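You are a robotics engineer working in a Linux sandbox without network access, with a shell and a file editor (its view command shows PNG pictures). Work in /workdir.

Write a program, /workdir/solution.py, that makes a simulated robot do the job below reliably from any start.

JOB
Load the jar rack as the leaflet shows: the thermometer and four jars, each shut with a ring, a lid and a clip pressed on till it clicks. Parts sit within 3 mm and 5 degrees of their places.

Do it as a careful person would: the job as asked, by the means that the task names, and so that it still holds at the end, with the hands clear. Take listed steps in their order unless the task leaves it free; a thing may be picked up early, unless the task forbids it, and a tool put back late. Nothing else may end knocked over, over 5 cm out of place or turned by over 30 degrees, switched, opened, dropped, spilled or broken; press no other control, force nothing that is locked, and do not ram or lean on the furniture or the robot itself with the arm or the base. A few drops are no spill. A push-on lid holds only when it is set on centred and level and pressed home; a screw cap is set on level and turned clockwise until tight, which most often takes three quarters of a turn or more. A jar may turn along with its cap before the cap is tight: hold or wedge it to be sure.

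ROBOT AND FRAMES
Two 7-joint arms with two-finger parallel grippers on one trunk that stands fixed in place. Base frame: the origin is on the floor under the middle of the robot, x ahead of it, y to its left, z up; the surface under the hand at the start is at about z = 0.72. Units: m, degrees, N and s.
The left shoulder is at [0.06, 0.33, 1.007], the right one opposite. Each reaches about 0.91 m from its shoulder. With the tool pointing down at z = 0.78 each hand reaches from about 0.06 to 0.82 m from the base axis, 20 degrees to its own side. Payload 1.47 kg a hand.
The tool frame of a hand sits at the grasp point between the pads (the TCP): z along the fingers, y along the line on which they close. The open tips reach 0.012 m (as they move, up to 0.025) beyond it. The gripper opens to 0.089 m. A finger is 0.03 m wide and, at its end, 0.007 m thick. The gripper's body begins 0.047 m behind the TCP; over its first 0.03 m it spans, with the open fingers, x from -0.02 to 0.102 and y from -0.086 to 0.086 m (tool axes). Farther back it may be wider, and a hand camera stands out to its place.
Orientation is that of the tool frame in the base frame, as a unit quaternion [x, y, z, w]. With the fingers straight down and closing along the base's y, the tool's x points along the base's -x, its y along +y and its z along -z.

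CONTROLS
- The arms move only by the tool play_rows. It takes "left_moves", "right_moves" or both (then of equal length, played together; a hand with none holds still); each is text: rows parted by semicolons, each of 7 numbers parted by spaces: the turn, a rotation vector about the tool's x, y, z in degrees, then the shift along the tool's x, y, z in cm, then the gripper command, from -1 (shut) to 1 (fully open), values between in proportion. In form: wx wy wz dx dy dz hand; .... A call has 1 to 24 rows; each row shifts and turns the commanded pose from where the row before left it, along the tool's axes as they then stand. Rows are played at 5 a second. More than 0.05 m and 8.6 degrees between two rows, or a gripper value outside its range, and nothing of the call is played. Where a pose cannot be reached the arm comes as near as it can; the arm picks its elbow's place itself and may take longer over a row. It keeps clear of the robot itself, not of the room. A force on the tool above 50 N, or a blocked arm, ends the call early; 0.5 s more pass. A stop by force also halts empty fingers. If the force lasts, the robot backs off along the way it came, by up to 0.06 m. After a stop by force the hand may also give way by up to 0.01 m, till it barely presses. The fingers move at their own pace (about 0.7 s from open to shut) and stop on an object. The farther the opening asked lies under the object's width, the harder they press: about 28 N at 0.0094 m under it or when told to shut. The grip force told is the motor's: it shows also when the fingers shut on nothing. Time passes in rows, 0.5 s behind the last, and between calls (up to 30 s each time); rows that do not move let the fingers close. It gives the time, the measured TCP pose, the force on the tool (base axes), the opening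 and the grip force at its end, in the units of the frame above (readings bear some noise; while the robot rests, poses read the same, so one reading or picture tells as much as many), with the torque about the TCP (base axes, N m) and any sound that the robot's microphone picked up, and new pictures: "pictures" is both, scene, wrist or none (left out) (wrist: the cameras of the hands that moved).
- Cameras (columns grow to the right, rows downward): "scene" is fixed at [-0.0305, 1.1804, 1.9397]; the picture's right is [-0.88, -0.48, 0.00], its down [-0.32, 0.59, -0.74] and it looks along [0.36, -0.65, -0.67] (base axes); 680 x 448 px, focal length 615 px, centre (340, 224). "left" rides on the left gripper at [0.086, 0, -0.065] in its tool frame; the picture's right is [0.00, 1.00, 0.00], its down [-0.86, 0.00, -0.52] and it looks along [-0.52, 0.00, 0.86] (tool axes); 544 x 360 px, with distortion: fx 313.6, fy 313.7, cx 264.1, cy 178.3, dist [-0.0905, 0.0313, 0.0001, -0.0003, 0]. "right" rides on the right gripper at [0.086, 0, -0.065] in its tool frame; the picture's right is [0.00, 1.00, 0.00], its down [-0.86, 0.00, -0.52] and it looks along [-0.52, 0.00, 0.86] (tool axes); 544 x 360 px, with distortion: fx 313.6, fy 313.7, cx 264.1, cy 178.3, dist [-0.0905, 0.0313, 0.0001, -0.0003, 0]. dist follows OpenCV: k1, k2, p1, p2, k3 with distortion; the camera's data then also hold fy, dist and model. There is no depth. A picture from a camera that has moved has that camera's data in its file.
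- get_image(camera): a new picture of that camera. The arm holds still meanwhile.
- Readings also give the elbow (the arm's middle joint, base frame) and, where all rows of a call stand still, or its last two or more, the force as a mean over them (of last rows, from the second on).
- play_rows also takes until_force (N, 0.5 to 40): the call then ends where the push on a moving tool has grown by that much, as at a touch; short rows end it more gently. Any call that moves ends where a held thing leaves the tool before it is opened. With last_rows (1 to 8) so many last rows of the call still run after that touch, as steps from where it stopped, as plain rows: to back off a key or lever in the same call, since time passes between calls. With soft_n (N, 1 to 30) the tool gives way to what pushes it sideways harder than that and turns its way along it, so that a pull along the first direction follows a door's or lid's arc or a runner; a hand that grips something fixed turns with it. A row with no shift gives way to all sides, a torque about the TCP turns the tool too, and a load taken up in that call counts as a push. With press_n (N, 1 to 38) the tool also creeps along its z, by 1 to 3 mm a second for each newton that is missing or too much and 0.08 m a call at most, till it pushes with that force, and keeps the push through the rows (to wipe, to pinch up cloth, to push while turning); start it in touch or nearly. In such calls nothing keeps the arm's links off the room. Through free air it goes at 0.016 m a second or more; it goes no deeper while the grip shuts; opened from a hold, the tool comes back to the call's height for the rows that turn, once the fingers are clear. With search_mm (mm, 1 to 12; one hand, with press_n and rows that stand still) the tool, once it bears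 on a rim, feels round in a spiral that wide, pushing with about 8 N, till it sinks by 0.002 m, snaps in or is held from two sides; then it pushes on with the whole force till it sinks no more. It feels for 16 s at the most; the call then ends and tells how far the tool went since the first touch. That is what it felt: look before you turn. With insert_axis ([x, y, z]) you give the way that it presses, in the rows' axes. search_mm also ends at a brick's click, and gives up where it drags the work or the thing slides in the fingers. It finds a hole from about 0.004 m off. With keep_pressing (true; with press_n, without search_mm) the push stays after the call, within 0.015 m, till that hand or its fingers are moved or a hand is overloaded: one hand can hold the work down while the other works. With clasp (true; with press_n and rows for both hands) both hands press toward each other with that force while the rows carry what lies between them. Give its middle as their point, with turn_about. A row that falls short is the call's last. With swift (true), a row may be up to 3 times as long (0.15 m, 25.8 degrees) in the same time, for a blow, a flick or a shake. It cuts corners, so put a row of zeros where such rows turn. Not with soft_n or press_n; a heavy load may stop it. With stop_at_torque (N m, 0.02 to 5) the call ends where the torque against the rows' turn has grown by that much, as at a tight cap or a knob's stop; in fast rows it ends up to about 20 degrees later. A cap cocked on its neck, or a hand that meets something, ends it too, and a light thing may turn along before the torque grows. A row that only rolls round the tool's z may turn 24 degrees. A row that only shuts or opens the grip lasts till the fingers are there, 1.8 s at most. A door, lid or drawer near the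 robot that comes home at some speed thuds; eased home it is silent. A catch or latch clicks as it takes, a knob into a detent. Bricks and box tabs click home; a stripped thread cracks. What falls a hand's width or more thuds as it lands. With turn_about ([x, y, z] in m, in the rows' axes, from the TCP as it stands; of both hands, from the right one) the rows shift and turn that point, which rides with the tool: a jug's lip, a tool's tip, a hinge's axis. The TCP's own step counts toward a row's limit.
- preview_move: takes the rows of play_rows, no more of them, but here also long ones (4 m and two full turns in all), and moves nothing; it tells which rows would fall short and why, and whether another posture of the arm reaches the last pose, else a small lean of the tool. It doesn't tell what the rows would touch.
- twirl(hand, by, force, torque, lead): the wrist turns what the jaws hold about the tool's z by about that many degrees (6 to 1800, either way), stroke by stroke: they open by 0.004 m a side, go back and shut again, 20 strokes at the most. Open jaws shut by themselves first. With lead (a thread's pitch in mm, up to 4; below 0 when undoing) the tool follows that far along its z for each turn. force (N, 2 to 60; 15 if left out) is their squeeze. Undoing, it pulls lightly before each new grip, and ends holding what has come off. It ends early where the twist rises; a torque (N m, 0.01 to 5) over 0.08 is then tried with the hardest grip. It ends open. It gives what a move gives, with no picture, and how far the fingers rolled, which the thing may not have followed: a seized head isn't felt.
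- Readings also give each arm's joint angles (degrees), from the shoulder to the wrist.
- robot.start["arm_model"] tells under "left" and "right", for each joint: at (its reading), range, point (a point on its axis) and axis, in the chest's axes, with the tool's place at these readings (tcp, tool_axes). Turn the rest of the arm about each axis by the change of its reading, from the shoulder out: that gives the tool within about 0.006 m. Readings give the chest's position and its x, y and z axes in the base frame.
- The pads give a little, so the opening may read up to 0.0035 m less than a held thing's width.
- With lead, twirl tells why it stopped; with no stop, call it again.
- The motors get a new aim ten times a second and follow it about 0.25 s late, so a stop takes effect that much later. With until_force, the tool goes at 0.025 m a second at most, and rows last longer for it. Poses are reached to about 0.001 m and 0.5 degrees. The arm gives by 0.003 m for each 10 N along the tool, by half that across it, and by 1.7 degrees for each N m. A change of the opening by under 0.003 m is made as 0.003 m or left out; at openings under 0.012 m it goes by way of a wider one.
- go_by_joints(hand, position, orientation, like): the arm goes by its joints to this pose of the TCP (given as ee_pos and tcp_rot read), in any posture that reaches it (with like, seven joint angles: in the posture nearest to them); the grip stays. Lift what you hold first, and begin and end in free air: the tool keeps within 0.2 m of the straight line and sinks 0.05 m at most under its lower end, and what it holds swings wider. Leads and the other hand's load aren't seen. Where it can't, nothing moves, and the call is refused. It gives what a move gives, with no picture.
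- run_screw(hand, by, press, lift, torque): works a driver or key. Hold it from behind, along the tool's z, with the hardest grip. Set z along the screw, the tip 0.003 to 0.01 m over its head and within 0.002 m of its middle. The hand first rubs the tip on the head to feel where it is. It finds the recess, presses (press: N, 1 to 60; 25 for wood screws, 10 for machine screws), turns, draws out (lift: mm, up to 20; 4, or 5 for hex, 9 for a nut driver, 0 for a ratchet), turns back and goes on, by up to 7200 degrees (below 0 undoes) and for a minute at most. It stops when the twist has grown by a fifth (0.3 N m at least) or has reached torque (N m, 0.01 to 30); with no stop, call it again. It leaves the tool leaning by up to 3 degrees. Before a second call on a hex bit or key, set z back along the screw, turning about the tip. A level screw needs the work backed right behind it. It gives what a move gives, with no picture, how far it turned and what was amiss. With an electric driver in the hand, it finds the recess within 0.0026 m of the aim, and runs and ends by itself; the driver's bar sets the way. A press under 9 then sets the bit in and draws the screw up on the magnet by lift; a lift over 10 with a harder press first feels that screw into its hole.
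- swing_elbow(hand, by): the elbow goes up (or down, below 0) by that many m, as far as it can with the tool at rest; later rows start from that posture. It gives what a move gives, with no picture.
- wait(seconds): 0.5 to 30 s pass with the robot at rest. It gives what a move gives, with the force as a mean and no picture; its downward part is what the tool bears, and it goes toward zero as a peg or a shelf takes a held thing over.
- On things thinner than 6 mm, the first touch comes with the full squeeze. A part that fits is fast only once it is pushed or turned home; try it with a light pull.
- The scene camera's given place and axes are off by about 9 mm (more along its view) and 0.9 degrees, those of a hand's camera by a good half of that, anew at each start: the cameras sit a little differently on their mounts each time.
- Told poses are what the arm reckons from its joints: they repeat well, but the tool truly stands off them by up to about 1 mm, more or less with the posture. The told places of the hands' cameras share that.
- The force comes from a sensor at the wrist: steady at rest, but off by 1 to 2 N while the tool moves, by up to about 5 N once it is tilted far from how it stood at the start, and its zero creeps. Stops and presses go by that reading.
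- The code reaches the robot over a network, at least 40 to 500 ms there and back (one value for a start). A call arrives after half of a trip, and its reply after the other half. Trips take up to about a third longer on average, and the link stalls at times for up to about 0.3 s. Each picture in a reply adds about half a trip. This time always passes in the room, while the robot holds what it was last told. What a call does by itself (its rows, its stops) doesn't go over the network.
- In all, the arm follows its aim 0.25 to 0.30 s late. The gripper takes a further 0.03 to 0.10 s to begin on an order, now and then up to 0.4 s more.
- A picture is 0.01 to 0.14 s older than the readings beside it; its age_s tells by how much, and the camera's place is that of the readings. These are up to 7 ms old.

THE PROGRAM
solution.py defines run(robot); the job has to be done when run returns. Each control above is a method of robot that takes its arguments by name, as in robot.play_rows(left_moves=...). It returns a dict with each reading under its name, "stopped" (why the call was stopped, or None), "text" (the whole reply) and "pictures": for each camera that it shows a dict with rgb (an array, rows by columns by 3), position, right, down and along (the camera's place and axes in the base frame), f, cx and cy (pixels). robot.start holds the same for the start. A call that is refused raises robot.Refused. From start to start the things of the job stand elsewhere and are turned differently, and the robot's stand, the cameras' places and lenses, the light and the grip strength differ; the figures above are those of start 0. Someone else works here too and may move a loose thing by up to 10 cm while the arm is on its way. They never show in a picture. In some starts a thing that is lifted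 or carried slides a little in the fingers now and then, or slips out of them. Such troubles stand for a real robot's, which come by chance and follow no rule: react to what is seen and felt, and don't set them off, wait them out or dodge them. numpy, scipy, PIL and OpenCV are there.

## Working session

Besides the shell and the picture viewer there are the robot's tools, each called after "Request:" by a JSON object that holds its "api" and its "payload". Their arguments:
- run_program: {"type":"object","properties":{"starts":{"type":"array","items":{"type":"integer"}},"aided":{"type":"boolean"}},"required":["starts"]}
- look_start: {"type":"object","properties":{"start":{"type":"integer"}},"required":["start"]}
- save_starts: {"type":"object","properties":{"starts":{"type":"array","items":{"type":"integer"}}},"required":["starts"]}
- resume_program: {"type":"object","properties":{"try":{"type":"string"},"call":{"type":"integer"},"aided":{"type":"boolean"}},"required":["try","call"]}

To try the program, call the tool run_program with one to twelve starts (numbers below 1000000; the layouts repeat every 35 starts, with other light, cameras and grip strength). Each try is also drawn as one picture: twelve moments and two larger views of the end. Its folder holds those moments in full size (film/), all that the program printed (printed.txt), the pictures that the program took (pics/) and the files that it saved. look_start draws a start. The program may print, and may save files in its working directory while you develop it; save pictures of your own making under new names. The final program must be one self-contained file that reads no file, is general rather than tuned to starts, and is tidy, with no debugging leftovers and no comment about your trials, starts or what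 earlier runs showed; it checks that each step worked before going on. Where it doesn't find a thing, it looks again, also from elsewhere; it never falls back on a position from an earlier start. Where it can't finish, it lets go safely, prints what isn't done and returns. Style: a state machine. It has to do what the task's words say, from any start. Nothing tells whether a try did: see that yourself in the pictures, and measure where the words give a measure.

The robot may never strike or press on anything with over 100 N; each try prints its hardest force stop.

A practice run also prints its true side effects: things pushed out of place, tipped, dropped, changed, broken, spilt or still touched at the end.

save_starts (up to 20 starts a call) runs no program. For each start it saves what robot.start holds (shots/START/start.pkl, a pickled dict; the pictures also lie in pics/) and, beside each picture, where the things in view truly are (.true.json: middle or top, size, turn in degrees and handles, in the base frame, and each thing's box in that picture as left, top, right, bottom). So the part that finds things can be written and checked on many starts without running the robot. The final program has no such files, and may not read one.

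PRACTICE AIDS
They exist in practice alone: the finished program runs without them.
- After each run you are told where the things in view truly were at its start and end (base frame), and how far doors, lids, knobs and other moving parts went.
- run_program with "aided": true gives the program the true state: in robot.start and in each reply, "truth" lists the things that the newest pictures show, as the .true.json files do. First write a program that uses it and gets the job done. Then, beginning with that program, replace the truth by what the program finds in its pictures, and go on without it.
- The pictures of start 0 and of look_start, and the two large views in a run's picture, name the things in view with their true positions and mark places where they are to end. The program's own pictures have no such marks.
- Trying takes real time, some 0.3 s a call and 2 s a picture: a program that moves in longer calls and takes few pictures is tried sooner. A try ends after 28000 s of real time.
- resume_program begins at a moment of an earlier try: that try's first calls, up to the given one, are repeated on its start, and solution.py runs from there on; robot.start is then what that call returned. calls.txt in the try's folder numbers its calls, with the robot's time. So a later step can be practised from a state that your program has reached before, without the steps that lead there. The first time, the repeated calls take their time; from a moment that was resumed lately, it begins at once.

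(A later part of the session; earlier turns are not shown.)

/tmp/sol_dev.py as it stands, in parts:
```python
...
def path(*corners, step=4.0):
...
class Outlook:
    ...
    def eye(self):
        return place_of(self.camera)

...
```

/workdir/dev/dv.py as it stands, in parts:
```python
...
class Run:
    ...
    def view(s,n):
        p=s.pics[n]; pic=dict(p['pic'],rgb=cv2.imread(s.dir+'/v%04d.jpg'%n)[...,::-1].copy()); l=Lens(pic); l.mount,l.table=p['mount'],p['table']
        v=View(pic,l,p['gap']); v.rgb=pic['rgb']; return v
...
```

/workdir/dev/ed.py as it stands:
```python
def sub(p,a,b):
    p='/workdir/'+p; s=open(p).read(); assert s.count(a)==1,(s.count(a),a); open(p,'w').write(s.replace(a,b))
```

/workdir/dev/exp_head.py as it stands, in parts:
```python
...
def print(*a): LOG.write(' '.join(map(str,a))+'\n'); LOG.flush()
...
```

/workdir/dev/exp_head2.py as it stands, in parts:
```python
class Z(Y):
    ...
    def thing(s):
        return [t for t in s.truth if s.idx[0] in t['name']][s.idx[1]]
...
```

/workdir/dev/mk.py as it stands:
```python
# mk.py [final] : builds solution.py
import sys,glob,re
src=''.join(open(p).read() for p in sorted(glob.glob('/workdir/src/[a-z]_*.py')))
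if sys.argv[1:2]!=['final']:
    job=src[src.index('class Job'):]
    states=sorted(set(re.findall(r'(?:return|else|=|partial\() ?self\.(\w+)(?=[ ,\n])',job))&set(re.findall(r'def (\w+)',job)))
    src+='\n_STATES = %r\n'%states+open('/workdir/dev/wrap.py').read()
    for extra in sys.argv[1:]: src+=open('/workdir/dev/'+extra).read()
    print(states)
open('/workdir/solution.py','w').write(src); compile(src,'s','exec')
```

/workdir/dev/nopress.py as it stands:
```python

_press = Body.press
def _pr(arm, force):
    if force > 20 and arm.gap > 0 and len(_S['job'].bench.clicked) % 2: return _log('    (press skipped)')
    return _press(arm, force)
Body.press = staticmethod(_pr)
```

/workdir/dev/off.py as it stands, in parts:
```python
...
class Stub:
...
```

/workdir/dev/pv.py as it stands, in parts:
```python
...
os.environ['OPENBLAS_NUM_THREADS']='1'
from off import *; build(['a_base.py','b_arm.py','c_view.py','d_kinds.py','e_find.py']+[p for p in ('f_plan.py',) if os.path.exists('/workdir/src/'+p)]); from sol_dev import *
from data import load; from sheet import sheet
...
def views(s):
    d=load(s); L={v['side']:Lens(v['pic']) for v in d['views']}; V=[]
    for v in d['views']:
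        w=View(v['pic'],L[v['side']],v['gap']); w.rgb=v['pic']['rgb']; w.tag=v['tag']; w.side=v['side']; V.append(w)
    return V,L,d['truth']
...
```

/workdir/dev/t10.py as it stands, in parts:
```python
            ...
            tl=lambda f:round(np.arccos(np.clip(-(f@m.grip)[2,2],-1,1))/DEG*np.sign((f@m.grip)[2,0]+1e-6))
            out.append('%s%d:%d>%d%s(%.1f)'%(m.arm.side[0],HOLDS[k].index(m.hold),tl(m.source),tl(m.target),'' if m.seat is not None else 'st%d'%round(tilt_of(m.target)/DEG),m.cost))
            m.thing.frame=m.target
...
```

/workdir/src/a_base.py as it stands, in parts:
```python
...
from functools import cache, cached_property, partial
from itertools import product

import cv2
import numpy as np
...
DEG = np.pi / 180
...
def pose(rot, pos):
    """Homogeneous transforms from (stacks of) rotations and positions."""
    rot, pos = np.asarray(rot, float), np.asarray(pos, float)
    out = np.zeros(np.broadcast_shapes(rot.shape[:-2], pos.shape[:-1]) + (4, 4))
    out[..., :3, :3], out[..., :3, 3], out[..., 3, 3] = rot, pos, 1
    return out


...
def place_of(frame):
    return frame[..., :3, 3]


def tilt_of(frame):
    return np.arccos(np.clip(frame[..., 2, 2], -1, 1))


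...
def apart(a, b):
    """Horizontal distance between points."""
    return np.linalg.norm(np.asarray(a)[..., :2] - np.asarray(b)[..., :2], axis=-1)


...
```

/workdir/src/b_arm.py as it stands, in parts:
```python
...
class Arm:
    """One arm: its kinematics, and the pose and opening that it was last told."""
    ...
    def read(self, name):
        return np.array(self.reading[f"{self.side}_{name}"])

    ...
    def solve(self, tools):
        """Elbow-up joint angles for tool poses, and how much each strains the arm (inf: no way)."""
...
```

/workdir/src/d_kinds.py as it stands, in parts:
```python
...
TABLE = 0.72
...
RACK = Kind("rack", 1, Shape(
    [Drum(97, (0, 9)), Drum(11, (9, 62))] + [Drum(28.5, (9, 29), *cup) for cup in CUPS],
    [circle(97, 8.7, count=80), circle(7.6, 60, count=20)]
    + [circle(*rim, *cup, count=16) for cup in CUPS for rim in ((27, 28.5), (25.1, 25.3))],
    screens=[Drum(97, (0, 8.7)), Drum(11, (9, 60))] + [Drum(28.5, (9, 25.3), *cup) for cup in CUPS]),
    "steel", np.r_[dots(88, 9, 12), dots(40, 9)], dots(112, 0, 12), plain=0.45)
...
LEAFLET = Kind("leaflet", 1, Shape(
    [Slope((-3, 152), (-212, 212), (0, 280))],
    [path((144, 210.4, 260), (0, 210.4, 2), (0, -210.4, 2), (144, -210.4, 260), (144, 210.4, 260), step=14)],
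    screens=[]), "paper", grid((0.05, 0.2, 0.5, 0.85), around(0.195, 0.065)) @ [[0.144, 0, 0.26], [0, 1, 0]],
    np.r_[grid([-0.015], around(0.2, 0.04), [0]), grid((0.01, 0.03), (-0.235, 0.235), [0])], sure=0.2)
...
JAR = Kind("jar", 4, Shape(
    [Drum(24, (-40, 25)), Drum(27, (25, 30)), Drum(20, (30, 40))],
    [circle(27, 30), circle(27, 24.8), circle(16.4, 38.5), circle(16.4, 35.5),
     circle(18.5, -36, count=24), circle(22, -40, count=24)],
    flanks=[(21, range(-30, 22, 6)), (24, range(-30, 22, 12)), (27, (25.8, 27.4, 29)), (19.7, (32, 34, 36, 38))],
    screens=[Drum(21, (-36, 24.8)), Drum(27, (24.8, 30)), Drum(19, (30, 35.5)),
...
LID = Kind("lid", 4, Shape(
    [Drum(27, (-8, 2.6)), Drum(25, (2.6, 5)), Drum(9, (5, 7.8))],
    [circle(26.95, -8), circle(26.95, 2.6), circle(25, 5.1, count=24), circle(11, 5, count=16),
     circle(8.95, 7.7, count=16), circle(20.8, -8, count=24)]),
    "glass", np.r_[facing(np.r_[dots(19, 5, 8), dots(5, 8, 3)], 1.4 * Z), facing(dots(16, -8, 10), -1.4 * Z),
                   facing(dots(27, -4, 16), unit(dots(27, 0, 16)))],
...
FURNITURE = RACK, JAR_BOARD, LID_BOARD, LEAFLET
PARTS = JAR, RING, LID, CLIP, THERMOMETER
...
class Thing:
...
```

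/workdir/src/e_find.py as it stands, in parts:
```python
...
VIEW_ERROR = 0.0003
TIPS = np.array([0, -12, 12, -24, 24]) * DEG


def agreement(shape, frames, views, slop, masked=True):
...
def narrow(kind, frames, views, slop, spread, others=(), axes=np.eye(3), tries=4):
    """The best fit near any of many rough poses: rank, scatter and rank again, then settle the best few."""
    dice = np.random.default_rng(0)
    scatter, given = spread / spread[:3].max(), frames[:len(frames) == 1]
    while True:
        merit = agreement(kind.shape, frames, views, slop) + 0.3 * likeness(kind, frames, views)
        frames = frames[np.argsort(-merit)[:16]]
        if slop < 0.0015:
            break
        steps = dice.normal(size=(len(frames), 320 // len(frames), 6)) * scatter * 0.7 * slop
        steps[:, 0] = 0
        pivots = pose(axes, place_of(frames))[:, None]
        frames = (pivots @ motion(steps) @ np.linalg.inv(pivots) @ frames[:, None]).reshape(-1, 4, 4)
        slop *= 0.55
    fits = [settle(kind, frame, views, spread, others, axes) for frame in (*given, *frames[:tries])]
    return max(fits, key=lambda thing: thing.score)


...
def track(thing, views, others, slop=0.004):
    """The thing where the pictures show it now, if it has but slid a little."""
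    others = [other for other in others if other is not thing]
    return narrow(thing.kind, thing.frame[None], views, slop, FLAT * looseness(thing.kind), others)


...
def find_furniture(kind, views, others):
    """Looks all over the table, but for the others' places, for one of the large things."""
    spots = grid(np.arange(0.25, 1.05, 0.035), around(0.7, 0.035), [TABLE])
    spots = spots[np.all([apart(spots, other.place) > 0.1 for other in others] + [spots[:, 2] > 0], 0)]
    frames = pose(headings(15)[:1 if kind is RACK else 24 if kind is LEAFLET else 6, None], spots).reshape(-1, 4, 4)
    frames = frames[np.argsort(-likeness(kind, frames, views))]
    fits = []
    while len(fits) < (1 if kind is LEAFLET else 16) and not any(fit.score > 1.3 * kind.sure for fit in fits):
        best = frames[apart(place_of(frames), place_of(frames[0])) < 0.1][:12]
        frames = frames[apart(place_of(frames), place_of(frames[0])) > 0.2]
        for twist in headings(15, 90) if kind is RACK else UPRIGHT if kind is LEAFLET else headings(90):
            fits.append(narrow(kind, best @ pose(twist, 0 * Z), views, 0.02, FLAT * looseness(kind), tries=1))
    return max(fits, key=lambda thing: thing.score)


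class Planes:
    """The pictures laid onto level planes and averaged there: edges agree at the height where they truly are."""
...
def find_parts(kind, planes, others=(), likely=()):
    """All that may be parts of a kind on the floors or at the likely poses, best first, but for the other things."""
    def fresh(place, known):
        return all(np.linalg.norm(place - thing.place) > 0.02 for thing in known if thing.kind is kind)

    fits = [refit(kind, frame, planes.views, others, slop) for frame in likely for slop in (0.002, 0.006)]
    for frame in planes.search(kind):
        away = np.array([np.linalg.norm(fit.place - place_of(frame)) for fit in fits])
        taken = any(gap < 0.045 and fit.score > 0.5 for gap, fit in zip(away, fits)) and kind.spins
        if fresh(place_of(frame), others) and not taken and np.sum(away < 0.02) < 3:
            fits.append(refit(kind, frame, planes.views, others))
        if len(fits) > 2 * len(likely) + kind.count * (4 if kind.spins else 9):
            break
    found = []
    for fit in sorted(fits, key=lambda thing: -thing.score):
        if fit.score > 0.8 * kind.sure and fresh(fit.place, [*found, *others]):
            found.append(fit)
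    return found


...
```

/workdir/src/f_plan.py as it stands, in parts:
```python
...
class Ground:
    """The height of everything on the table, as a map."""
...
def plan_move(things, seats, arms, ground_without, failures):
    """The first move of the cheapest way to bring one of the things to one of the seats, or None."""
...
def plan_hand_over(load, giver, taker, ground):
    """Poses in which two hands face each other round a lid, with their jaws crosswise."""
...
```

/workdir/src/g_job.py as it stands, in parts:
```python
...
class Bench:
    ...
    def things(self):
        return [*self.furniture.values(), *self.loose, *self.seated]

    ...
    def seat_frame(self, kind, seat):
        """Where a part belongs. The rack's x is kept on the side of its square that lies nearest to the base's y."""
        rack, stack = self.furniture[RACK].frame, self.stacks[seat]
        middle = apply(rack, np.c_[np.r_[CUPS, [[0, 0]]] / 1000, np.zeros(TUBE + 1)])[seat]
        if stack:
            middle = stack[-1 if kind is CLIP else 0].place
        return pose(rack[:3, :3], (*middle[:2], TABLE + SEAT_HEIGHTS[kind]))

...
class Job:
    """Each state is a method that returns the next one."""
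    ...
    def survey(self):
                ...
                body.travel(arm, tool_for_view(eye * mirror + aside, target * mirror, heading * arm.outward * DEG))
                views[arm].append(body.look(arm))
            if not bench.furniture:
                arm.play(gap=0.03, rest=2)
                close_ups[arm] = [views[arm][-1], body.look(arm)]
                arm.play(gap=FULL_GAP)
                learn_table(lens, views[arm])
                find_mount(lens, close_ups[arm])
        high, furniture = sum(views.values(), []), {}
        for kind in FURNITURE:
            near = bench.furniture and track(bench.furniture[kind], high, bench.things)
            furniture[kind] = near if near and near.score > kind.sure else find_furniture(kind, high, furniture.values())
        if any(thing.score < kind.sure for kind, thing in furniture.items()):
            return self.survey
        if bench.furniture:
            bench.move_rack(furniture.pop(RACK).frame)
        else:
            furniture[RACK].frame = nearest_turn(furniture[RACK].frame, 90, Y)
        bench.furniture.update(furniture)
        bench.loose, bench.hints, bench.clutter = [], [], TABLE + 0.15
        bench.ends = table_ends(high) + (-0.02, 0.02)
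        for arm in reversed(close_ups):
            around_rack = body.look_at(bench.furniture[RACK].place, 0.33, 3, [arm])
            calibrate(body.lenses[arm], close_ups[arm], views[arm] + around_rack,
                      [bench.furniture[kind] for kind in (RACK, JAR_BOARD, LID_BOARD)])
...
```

```bash
cd /workdir && sed -i 's/,m.cost))/,0))/' dev/t10.py && cat > dev/mkres.py <<'E'
# mkres.py START : writes dev/resume.py with what robot.start lacks on resuming
import pickle,sys
s=pickle.load(open('/workdir/shots/%s/start.pkl'%sys.argv[1],'rb'))
pics={k:{n:(v[n] if n!='dist' else list(v[n])) for n in ('f','fy','cx','cy','dist')} for k,v in s['pictures'].items() if k!='scene'}
open('/workdir/dev/resume.py','w').write('''

_run = run
def run(robot):
    pics = %r
    for p in pics.values(): p['rgb'] = np.zeros((360, 544, 3))
    spy = type('R', (), {'__getattr__': lambda s, n: getattr(robot, n)})()
    spy.start = dict(robot.start, pictures=pics, arm_model=%r)
    spy.start.setdefault('chest position', %r); spy.start.setdefault('chest axes', %r)
    _run(spy)
'''%(pics,s['arm_model'],s['chest position'],s['chest axes']))
E
python dev/mkres.py 59 && python dev/mk.py resume.py && grep -n '^ *27[6-9]\|^ *280' runs/025_start59/calls.txt | cut -c1-150; dev/r <<'E'
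rb=Stub(59); arms=[Arm(rb,x) for x in('left','right')]
r=Run('025_start59'); th=r.things(295); G=lambda x=None:Ground(TABLE,[t for t in th if t is not x])
V=[r.view(n) for n in (281,283)]
f=find_parts(LID,Planes(V,(.53,.2),(.15,.15)),th); print([(round(t.score,2),1000*t.place,round(tilt_of(t.frame)/DEG)) for t in f])
V=[r.view(n) for n in (285,287)]
f=find_parts(LID,Planes(V,(.494,.26),(.03,.03)),th); print([(round(t.score,2),1000*t.place,round(tilt_of(t.frame)/DEG)) for t in f])
t0=time.time(); m=plan_move(f[:1],{3:pose(np.eye(3),(.651,-.024,.8097))},arms,G,[]); print(m.arm.side,m.target,m.source@m.grip*[1,1,1,1000],time.time()-t0)
for giver,taker in (arms,arms[::-1]):
    load=Thing(LID,np.linalg.inv(m.grip)); o,g=plan_hand_over(load,giver,taker,G()); lid=o@load.frame
    print(o[:3]*[1,1,1,1000],'\n',(lid@g)[:3]*[1,1,1,1000]); 
    for a,t in (giver,o),(taker,lid@g): q,s=a.solve(t[None]); print(q/DEG,s)
print(arms[0].limits/DEG)
E
```

```text
['carry', 'choose', 'comb', 'finish', 'grasp', 'hand_over', 'inspect', 'press_home', 'put', 'recover', 'sort_out', 'survey', 'verify']
276:276 557.4 s play_rows
277:277 558.5 s play_rows
278:278 560.5 s play_rows
279:279 561.5 s play_rows
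280:280 563.3 s play_rows
[(np.float64(0.5), array([494.2, 260.9, 727.8]), 180)]
[(np.float64(0.56), array([494.1, 260.8, 727.8]), 180)]
left None [[  -0.5    0.8    0.   494.1]
 [   0.8    0.5   -0.   260.8]
 [  -0.     0.    -1.   748.5]
 [   0.     0.     0.  1000. ]] 1.5611252784729004
[[   0.    -1.    -0.   650. ]
 [   0.     0.    -1.    20.7]
 [   1.     0.     0.  1000. ]] 
 [[  -1.    0.    0.  650.]
 [   0.    0.    1.  -12.]
 [   0.    1.   -0. 1000.]]
[[   2.1   38.1    6.3   91.5   91.5   82.1 -129.7]] [0.8]
[[  2.9  38.2   6.4  91.2  92.   81.4 140.3]] [0.8]
[[  -1.    -0.     0.   650. ]
 [   0.    -0.     1.   -20.7]
 [  -0.     1.     0.  1000. ]] 
 [[  -0.   -1.    0.  650.]
 [  -0.    0.   -1.   12.]
 [   1.   -0.   -0. 1000.]]
[[  2.   38.    6.3  91.6  91.5  82.1 140.3]] [0.8]
[[   2.9   38.3    6.4   91.2   92.    81.4 -129.7]] [0.8]
[[-175.  175.]
 [-116.  118.]
 [-175.  175.]
 [  -3.  181.]
 [-175.  175.]
 [ -95.  178.]
 [-175.  175.]]
```

Request:
{"api": "resume_program", "payload": {"try": "025_start59", "call": 279, "aided": true}}

```text
start 59: the program ran to its end; ended at 896 s after 143 calls; force stops 0; side effects: none; picture: runs/027_start59/film.png
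truly, at the start (base frame, m): jar rack middle [0.697, -0.064, 0.751], turned 94.0 degrees; cherry jar middle [0.671, -0.418, 0.769], turned 90.0 degrees; rubber sealing ring middle [0.756, -0.428, 0.74], turned 90.0 degrees; glass jar lid middle [0.723, 0.122, 0.737], turned 90.0 degrees; cherry jar middle [0.661, -0.315, 0.769], turned 18.0 degrees; rubber sealing ring middle [0.756, -0.365, 0.74], turned 90.0 degrees; glass jar lid middle [0.723, 0.207, 0.737], turned 90.0 degrees; cherry jar middle [0.578, -0.447, 0.769], turned 159.0 degrees; rubber sealing ring middle [0.756, -0.302, 0.74], turned 90.0 degrees; glass jar lid middle [0.584, 0.114, 0.737], turned 55.0 degrees; cherry jar middle [0.545, -0.354, 0.769], turned -46.0 degrees; rubber sealing ring middle [0.756, -0.239, 0.74], turned 90.0 degrees; glass jar lid middle [0.542, 0.201, 0.736], turned 7.0 degrees; preserving thermometer middle [0.601, -0.243, 0.798], turned 90.0 degrees; spring clip middle [0.789, 0.248, 0.735], turned -144.0 degrees; spring clip middle [0.765, 0.359, 0.732], turned -82.0 degrees
truly, at the end (base frame, m): 
Not done: jar, ring, lid, clip, thermometer.
```

```bash
cd /workdir && dev/lg 027_start59 0 2000 'look' | cut -c1-150 | head -40; ls runs/027_start59 | head -30
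```

```text
SURVEY #0
 #3 swing_elbow 0.03421281703517076 [500.9 319.8 1103.9] F [-0.2 0.8 -0.4] gap 88.4/0.00 0.10N
 find_furniture rack 0.24 (698.7 -63.4 720.0) t0.0 y5.4
 find_furniture jar b 0.41 (675.8 -333.5 720.0) t0.0 y-179.6
 find_furniture lid b 0.45 (678.8 214.0 720.0) t0.0 y179.8
 find_furniture leafl 0.54 (506.2 -77.7 720.0) t0.0 y179.1
SURVEY #21
 find_furniture rack 0.24 (698.7 -62.8 720.0) t0.0 y5.4
 find_furniture jar b 0.45 (675.7 -333.3 720.0) t0.0 y-179.6
 find_furniture lid b 0.43 (678.8 214.4 720.0) t0.0 y179.9
 find_furniture leafl 0.57 (506.6 -77.7 720.0) t0.0 y179.2
SURVEY #41
 find_furniture rack 0.25 (698.6 -64.0 720.0) t0.0 y95.4
 find_furniture jar b 0.35 (675.4 -333.6 720.0) t0.0 y-179.5
 find_furniture lid b 0.44 (678.7 214.4 720.0) t0.0 y179.8
 find_furniture leafl 0.26 (503.5 -182.4 720.0) t0.0 y178.8
SURVEY #61
 find_furniture rack 0.26 (697.1 -60.5 720.0) t0.0 y93.5
 find_furniture jar b 0.46 (676.1 -333.1 720.0) t0.0 y-179.6
 find_furniture lid b 0.48 (678.8 214.0 720.0) t0.0 y180.0
 find_furniture leafl 0.57 (507.3 -78.3 720.0) t0.0 y179.2
SURVEY #81
 find_furniture rack 0.22 (698.0 -61.8 720.0) t0.0 y94.8
 find_furniture jar b 0.42 (675.7 -333.5 720.0) t0.0 y-179.5
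 find_furniture lid b 0.45 (678.8 214.2 720.0) t0.0 y179.8
 find_furniture leafl 0.54 (506.1 -77.8 720.0) t0.0 y179.1
SURVEY #101
 find_furniture rack 0.24 (698.2 -62.3 720.0) t0.0 y5.0
 find_furniture jar b 0.47 (675.7 -333.1 720.0) t0.0 y-179.6
 find_furniture lid b 0.45 (678.7 214.3 720.0) t0.0 y179.8
 find_furniture leafl 0.58 (506.5 -77.6 720.0) t0.0 y179.2
SURVEY #121
 #124 swing_elbow 0.05443522630443187 [452.8 368.8 1104.7] F [-0.3 0.6 -0.1] gap 88.9/0.00 0.10N
 find_furniture rack 0.25 (698.3 -63.7 720.0) t0.0 y95.2
 find_furniture jar b 0.36 (675.2 -333.4 720.0) t0.0 y-179.5
 find_furniture lid b 0.45 (678.6 214.2 720.0) t0.0 y179.8
 find_furniture leafl 0.26 (503.9 -189.0 720.0) t0.0 y179.0
SURVEY #142
FINISH #142
END
calls.txt
dev.pkl
film
film.png
log.txt
pics
printed.txt
solution.py
v0004.jpg
v0006.jpg
v0008.jpg
v0010.jpg
v0014.jpg
v0016.jpg
v0018.jpg
v0020.jpg
v0024.jpg
v0026.jpg
v0028.jpg
v0030.jpg
v0034.jpg
v0036.jpg
v0038.jpg
v0040.jpg
v0044.jpg
v0046.jpg
v0048.jpg
v0050.jpg
v0054.jpg
v0056.jpg
```

```bash
cd /workdir && cat > /tmp/e4.py <<'E'
import sys; sys.path.insert(0,'/workdir/dev')
from ed import sub
a,b,d,e,f,g=['src/'+n for n in ('a_base.py','b_arm.py','d_kinds.py','e_find.py','f_plan.py','g_job.py')]
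sub(e,'''    fits = []
    while len(fits) < (1 if kind is LEAFLET else 16) and not any(fit.score > 1.3 * kind.sure for fit in fits):
        best = frames[apart(place_of(frames), place_of(frames[0])) < 0.1][:12]
        frames = frames[apart(place_of(frames), place_of(frames[0])) > 0.2]
''','''    fits, (tries, step) = [], (6, 0.04) if kind is LEAFLET else (16, 0.2)
    while len(fits) < tries and not any(fit.score > max(1.3 * kind.sure, 0.38) for fit in fits):
        away = apart(place_of(frames), place_of(frames[0]))
        best, frames = frames[away < 0.1][:12], frames[away > step]
''')
sub(g,'''        high, furniture = sum(views.values(), []), {}
        for kind in FURNITURE:
            near = bench.furniture and track(bench.furniture[kind], high, bench.things)
            furniture[kind] = near if near and near.score > kind.sure else find_furniture(kind, high, furniture.values())
        if any(thing.score < kind.sure for kind, thing in furniture.items()):
            return self.survey
''','''        high, furniture = sum(views.values(), []), {}
        for kind in FURNITURE:
            found = bench.furniture and track(bench.furniture[kind], high, bench.things)
            if not found or found.score < kind.sure:
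                found = max(found or Thing(kind, None), find_furniture(kind, high, furniture.values()), key=score_of)
            if found.score < kind.sure * (1 if self.surveys == 1 else 0.7):
                return self.survey
            furniture[kind] = found
''')
s=open('/workdir/'+e).read().replace('key=lambda thing: thing.score','key=score_of').replace('sorted(fits, key=lambda thing: -thing.score)','sorted(fits, key=score_of, reverse=True)')
s=s.replace('''TIPS = np.array([0, -12, 12, -24, 24]) * DEG
''','''TIPS = np.array([0, -12, 12, -24, 24]) * DEG
score_of = attrgetter("score")
''')
open('/workdir/'+e,'w').write(s)
sub(a,"from itertools import product\n","from itertools import product\nfrom operator import attrgetter\n")
E
python /tmp/e4.py; python dev/mk.py resume.py; dev/r <<'E'
r=Run('027_start59'); ns=sorted(r.pics)
for k in (0,2,6):
    V=[r.view(n) for n in ns[8*k:8*k+8]]; V=V[:3]+V[4:7]
    for v,n in zip(V,ns[8*k:8*k+3]+ns[8*k+4:8*k+7]): p=r.pics[ns[8*k+8]] if 8*k+8<len(ns) else r.pics[n]; q=[r.pics[m] for m in ns[8*k+4:8*k+16] if r.pics[m]['side']==r.pics[n]['side']]; q=q[-1] if q else r.pics[n]; v.lens.table=q['table']; v.lens.mount=q['mount']
    t0=time.time(); f=find_furniture(LEAFLET,V,[]); print(f.score,1000*f.place,time.time()-t0)
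E
```

```text
['carry', 'choose', 'comb', 'finish', 'grasp', 'hand_over', 'inspect', 'press_home', 'put', 'recover', 'sort_out', 'survey', 'verify']
0.5388613458951507 [506.2 -77.7 720. ] 0.9879777431488037
0.4939483202531867 [505.5 -77.4 720. ] 1.085350751876831
0.4711476183654644 [505.9 -77.2 720. ] 1.1323678493499756
```

Request:
{"api": "resume_program", "payload": {"try": "025_start59", "call": 279, "aided": true}}

```text
start 59: the program ran to its end; ended at 2441 s after 608 calls; force stops 0; side effects: none; picture: runs/028_start59/film.png
truly, at the start (base frame, m): jar rack middle [0.697, -0.064, 0.751], turned 94.0 degrees; cherry jar middle [0.671, -0.418, 0.769], turned 90.0 degrees; rubber sealing ring middle [0.756, -0.428, 0.74], turned 90.0 degrees; glass jar lid middle [0.723, 0.122, 0.737], turned 90.0 degrees; cherry jar middle [0.661, -0.315, 0.769], turned 18.0 degrees; rubber sealing ring middle [0.756, -0.365, 0.74], turned 90.0 degrees; glass jar lid middle [0.723, 0.207, 0.737], turned 90.0 degrees; cherry jar middle [0.578, -0.447, 0.769], turned 159.0 degrees; rubber sealing ring middle [0.756, -0.302, 0.74], turned 90.0 degrees; glass jar lid middle [0.584, 0.114, 0.737], turned 55.0 degrees; cherry jar middle [0.545, -0.354, 0.769], turned -46.0 degrees; rubber sealing ring middle [0.756, -0.239, 0.74], turned 90.0 degrees; glass jar lid middle [0.542, 0.201, 0.736], turned 7.0 degrees; preserving thermometer middle [0.601, -0.243, 0.798], turned 90.0 degrees; spring clip middle [0.789, 0.248, 0.735], turned -144.0 degrees; spring clip middle [0.765, 0.359, 0.732], turned -82.0 degrees
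truly, at the end (base frame, m): 
Not done: jar, ring, lid, clip, thermometer.
```

```bash
cd /workdir && dev/lg 028_start59 0 2000 'look' | cut -c1-120 | sed -n '6,60p'
```

```text
 find_furniture jar b 0.45 (675.9 -333.5 720.0) t0.0 y-179.6
 find_furniture lid b 0.45 (679.0 214.4 720.0) t0.0 y179.9
 find_furniture leafl 0.55 (506.7 -77.8 720.0) t0.0 y179.2
SORT_OUT #55
 find_parts jar 0.44 (651.9 -23.8 769.0) t0.0
 find_parts ring 0.58 (652.0 -23.7 800.5) t0.0
 find_parts lid 0.52 (494.5 260.7 727.8) t180.0
 find_parts clip 0.57 (556.4 323.9 735.0) t90.0 y57.5
 find_parts clip 0.48 (790.2 247.1 735.0) t90.0 y-144.7
 find_parts clip 0.48 (657.0 211.5 735.0) t90.0 y52.6
 find_parts clip 0.38 (766.2 359.5 731.0) t89.7 y-83.1
 find_parts clip 0.29 (744.3 356.3 742.0) t138.3 y99.7
 find_parts therm 0.44 (601.8 -242.3 798.0) t0.0
INSPECT #55
 find_parts jar 0.52 (651.2 -23.9 769.0) t0.0
 refit jar 0.52 (651.2 -23.8 769.0) t0.0
 jar 0.62 (651.2 -23.9 769.0) t0.0
 jar 0.63 (651.1 -24.1 769.2) t0.4
COMB #59
INSPECT #59
INSPECT #64
INSPECT #68
INSPECT #72
INSPECT #76
INSPECT #80
INSPECT #84
INSPECT #88
INSPECT #92
 find_parts jar 0.27 (296.7 -401.6 747.6) t91.9
INSPECT #96
INSPECT #100
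INSPECT #104
INSPECT #108
INSPECT #112
INSPECT #117
INSPECT #122
INSPECT #126
INSPECT #130
INSPECT #134
INSPECT #138
SURVEY #142
 #144 swing_elbow 0.057435226304431986 [453. 369. 1104.9] F [0.1 0.5 -0.1] gap 88.9/0.00 0.20N
 rack 0.43 (697.0 -64.0 720.0) t0.0 y94.4
 jar b 0.56 (671.2 -332.3 720.0) t0.0 y180.0
 lid b 0.66 (678.2 210.4 720.0) t0.0 y179.9
 leafl 0.73 (504.4 -75.2 720.0) t0.0 y178.7
SORT_OUT #156
 find_parts ring 0.54 (651.8 -23.7 800.5) t0.0
 find_parts lid 0.46 (494.0 261.0 727.8) t180.0
 find_parts clip 0.54 (556.0 323.8 735.0) t90.0 y57.5
 find_parts clip 0.51 (657.1 211.1 735.0) t90.0 y51.8
 find_parts clip 0.46 (790.0 247.1 735.0) t90.0 y-144.5
 find_parts clip 0.40 (766.8 359.6 729.3) t92.2 y-82.2
 find_parts clip 0.32 (745.1 361.3 742.6) t153.0 y100.0
 find_parts therm 0.44 (601.2 -242.4 798.0) t0.0
```

```bash
cd /workdir && cat > dev/mkres.py <<'E'
# mkres.py START "x,y,level;..." : writes dev/resume.py with what robot.start lacks on resuming, and the stacks
import pickle,sys
s=pickle.load(open('/workdir/shots/%s/start.pkl'%sys.argv[1],'rb'))
levels=[[float(x) for x in p.split(',')] for p in sys.argv[2].split(';')] if len(sys.argv)>2 else []
pics={k:{n:(v[n] if n!='dist' else list(v[n])) for n in ('f','fy','cx','cy','dist')} for k,v in s['pictures'].items() if k!='scene'}
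open('/workdir/dev/resume.py','w').write('''

_run, _so = run, Job.sort_out
def _sort_out(self, views):
    b = self.bench
    if not b.seated:
        for x, y, level in %r:
            seat = min(range(4), key=lambda s: apart(place_of(b.seat_frame(JAR, s)), (x / 1000, y / 1000)))
            for kind in PARTS[:int(level)]: b.stacks[seat].append(Thing(kind, b.seat_frame(kind, seat), 1))
            if level == 4: b.clicked.add(seat)
    RACK.sure = 0.3
    return _so(self, views)
Job.sort_out = _sort_out
def run(robot):
    RACK.sure = 0.2
    pics = %r
    for p in pics.values(): p['rgb'] = np.zeros((360, 544, 3))
    spy = type('R', (), {'__getattr__': lambda s, n: getattr(robot, n)})()
    spy.start = dict(robot.start, pictures=pics, arm_model=%r)
    spy.start.setdefault('chest position', %r); spy.start.setdefault('chest axes', %r)
    _run(spy)
'''%(levels,pics,s['arm_model'],s['chest position'],s['chest axes']))
E
python dev/mkres.py 59 "736,-17,3;742,-105,3;657,-109,3;651,-24,2" && python dev/mk.py resume.py nopress.py >/dev/null
```

```text
(no output)
```

Request:
{"api": "resume_program", "payload": {"try": "025_start59", "call": 279, "aided": true}}

```text
start 59: the program ran to its end; ended at 833 s after 122 calls; force stops 11, the hardest at 81 N; side effects: canner lid is still touched; picture: runs/029_start59/film.png
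truly, at the start (base frame, m): jar rack middle [0.697, -0.064, 0.751], turned 94.0 degrees; cherry jar middle [0.671, -0.418, 0.769], turned 90.0 degrees; rubber sealing ring middle [0.756, -0.428, 0.74], turned 90.0 degrees; glass jar lid middle [0.723, 0.122, 0.737], turned 90.0 degrees; cherry jar middle [0.661, -0.315, 0.769], turned 18.0 degrees; rubber sealing ring middle [0.756, -0.365, 0.74], turned 90.0 degrees; glass jar lid middle [0.723, 0.207, 0.737], turned 90.0 degrees; cherry jar middle [0.578, -0.447, 0.769], turned 159.0 degrees; rubber sealing ring middle [0.756, -0.302, 0.74], turned 90.0 degrees; glass jar lid middle [0.584, 0.114, 0.737], turned 55.0 degrees; cherry jar middle [0.545, -0.354, 0.769], turned -46.0 degrees; rubber sealing ring middle [0.756, -0.239, 0.74], turned 90.0 degrees; glass jar lid middle [0.542, 0.201, 0.736], turned 7.0 degrees; preserving thermometer middle [0.601, -0.243, 0.798], turned 90.0 degrees; spring clip middle [0.789, 0.248, 0.735], turned -144.0 degrees; spring clip middle [0.765, 0.359, 0.732], turned -82.0 degrees
truly, at the end (base frame, m): jar rack middle [0.697, -0.064, 0.751], turned 94.0 degrees; cherry jar middle [0.737, -0.018, 0.769], turned 125.0 degrees; glass jar lid middle [0.657, -0.113, 0.81], turned 31.0 degrees; cherry jar middle [0.743, -0.104, 0.769], turned 38.0 degrees; glass jar lid middle [0.743, -0.105, 0.81], turned 157.0 degrees; cherry jar middle [0.651, -0.024, 0.769], turned 10.0 degrees; rubber sealing ring middle [0.65, -0.022, 0.8], turned -125.0 degrees; glass jar lid middle [0.737, -0.019, 0.81], turned 9.0 degrees; cherry jar middle [0.657, -0.112, 0.769], turned 49.0 degrees; glass jar lid middle [0.648, -0.004, 0.931], turned 180.0 degrees; spring clip middle [0.789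, 0.248, 0.735], turned -144.0 degrees; spring clip middle [0.765, 0.359, 0.732], turned -82.0 degrees; spring clip middle [0.557, 0.323, 0.735], turned 58.0 degrees; spring clip middle [0.657, 0.211, 0.735], turned 52.0 degrees; bottling leaflet middle [0.408, -0.073, 0.853], turned 89.0 degrees; lid board middle [0.678, 0.21, 0.74], turned 90.0 degrees
Trouble: the left arm can't get there: it found no way there; nothing moved.
Trouble: the left arm can't get there: it found no way there; nothing moved.
Trouble: the left arm can't get there: it found no way there; nothing moved.
Trouble: a move was stopped in row 12 (right hand): the force on the tool passed its limit at 80 N (the readings are from after the stop); the commanded pose is now the measured one.
Trouble: a move was stopped in row 11 (right hand): the force on the tool passed its limit at 69 N (the readings are from after the stop); the commanded pose is now the measured one.
Trouble: a move was stopped in row 11 (right hand): the force on the tool passed its limit at 65 N (the readings are from after the stop); the commanded pose is now the measured one.
Trouble: a move was stopped in row 11 (right hand): the force on the tool passed its limit at 78 N (the readings are from after the stop); the commanded pose is now the measured one.
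Trouble: a move was stopped in row 11 (right hand): the force on the tool passed its limit at 64 N (the readings are from after the stop); the commanded pose is now the measured one.
Trouble: a move was stopped in row 11 (right hand): the force on the tool passed its limit at 50 N (the readings are from after the stop); the commanded pose is now the measured one.
Trouble: a move was stopped in row 11 (right hand): the force on the tool passed its limit at 81 N (the readings are from after the stop); the commanded pose is now the measured one.
Trouble: a move was stopped in row 11 (right hand): the force on the tool passed its limit at 79 N (the readings are from after the stop); the commanded pose is now the measured one.
Trouble: a move was stopped in row 11 (right hand): the force on the tool passed its limit at 64 N (the readings are from after the stop); the commanded pose is now the measured one.
Trouble: a move was stopped in row 11 (right hand): the force on the tool passed its limit at 61 N (the readings are from after the stop); the commanded pose is now the measured one.
Trouble: a move was stopped in row 11 (right hand): the force on the tool passed its limit at 78 N (the readings are from after the stop); the commanded pose is now the measured one.
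Not done: lid, clip, thermometer.
```

```bash
cd /workdir; wc -l src/*; ls
```

```text
   117 src/a_base.py
   157 src/b_arm.py
   294 src/c_view.py
   166 src/d_kinds.py
   354 src/e_find.py
   333 src/f_plan.py
   616 src/g_job.py
  2037 total
dev
out
pics
runs
shots
solution.py
src
start0
```

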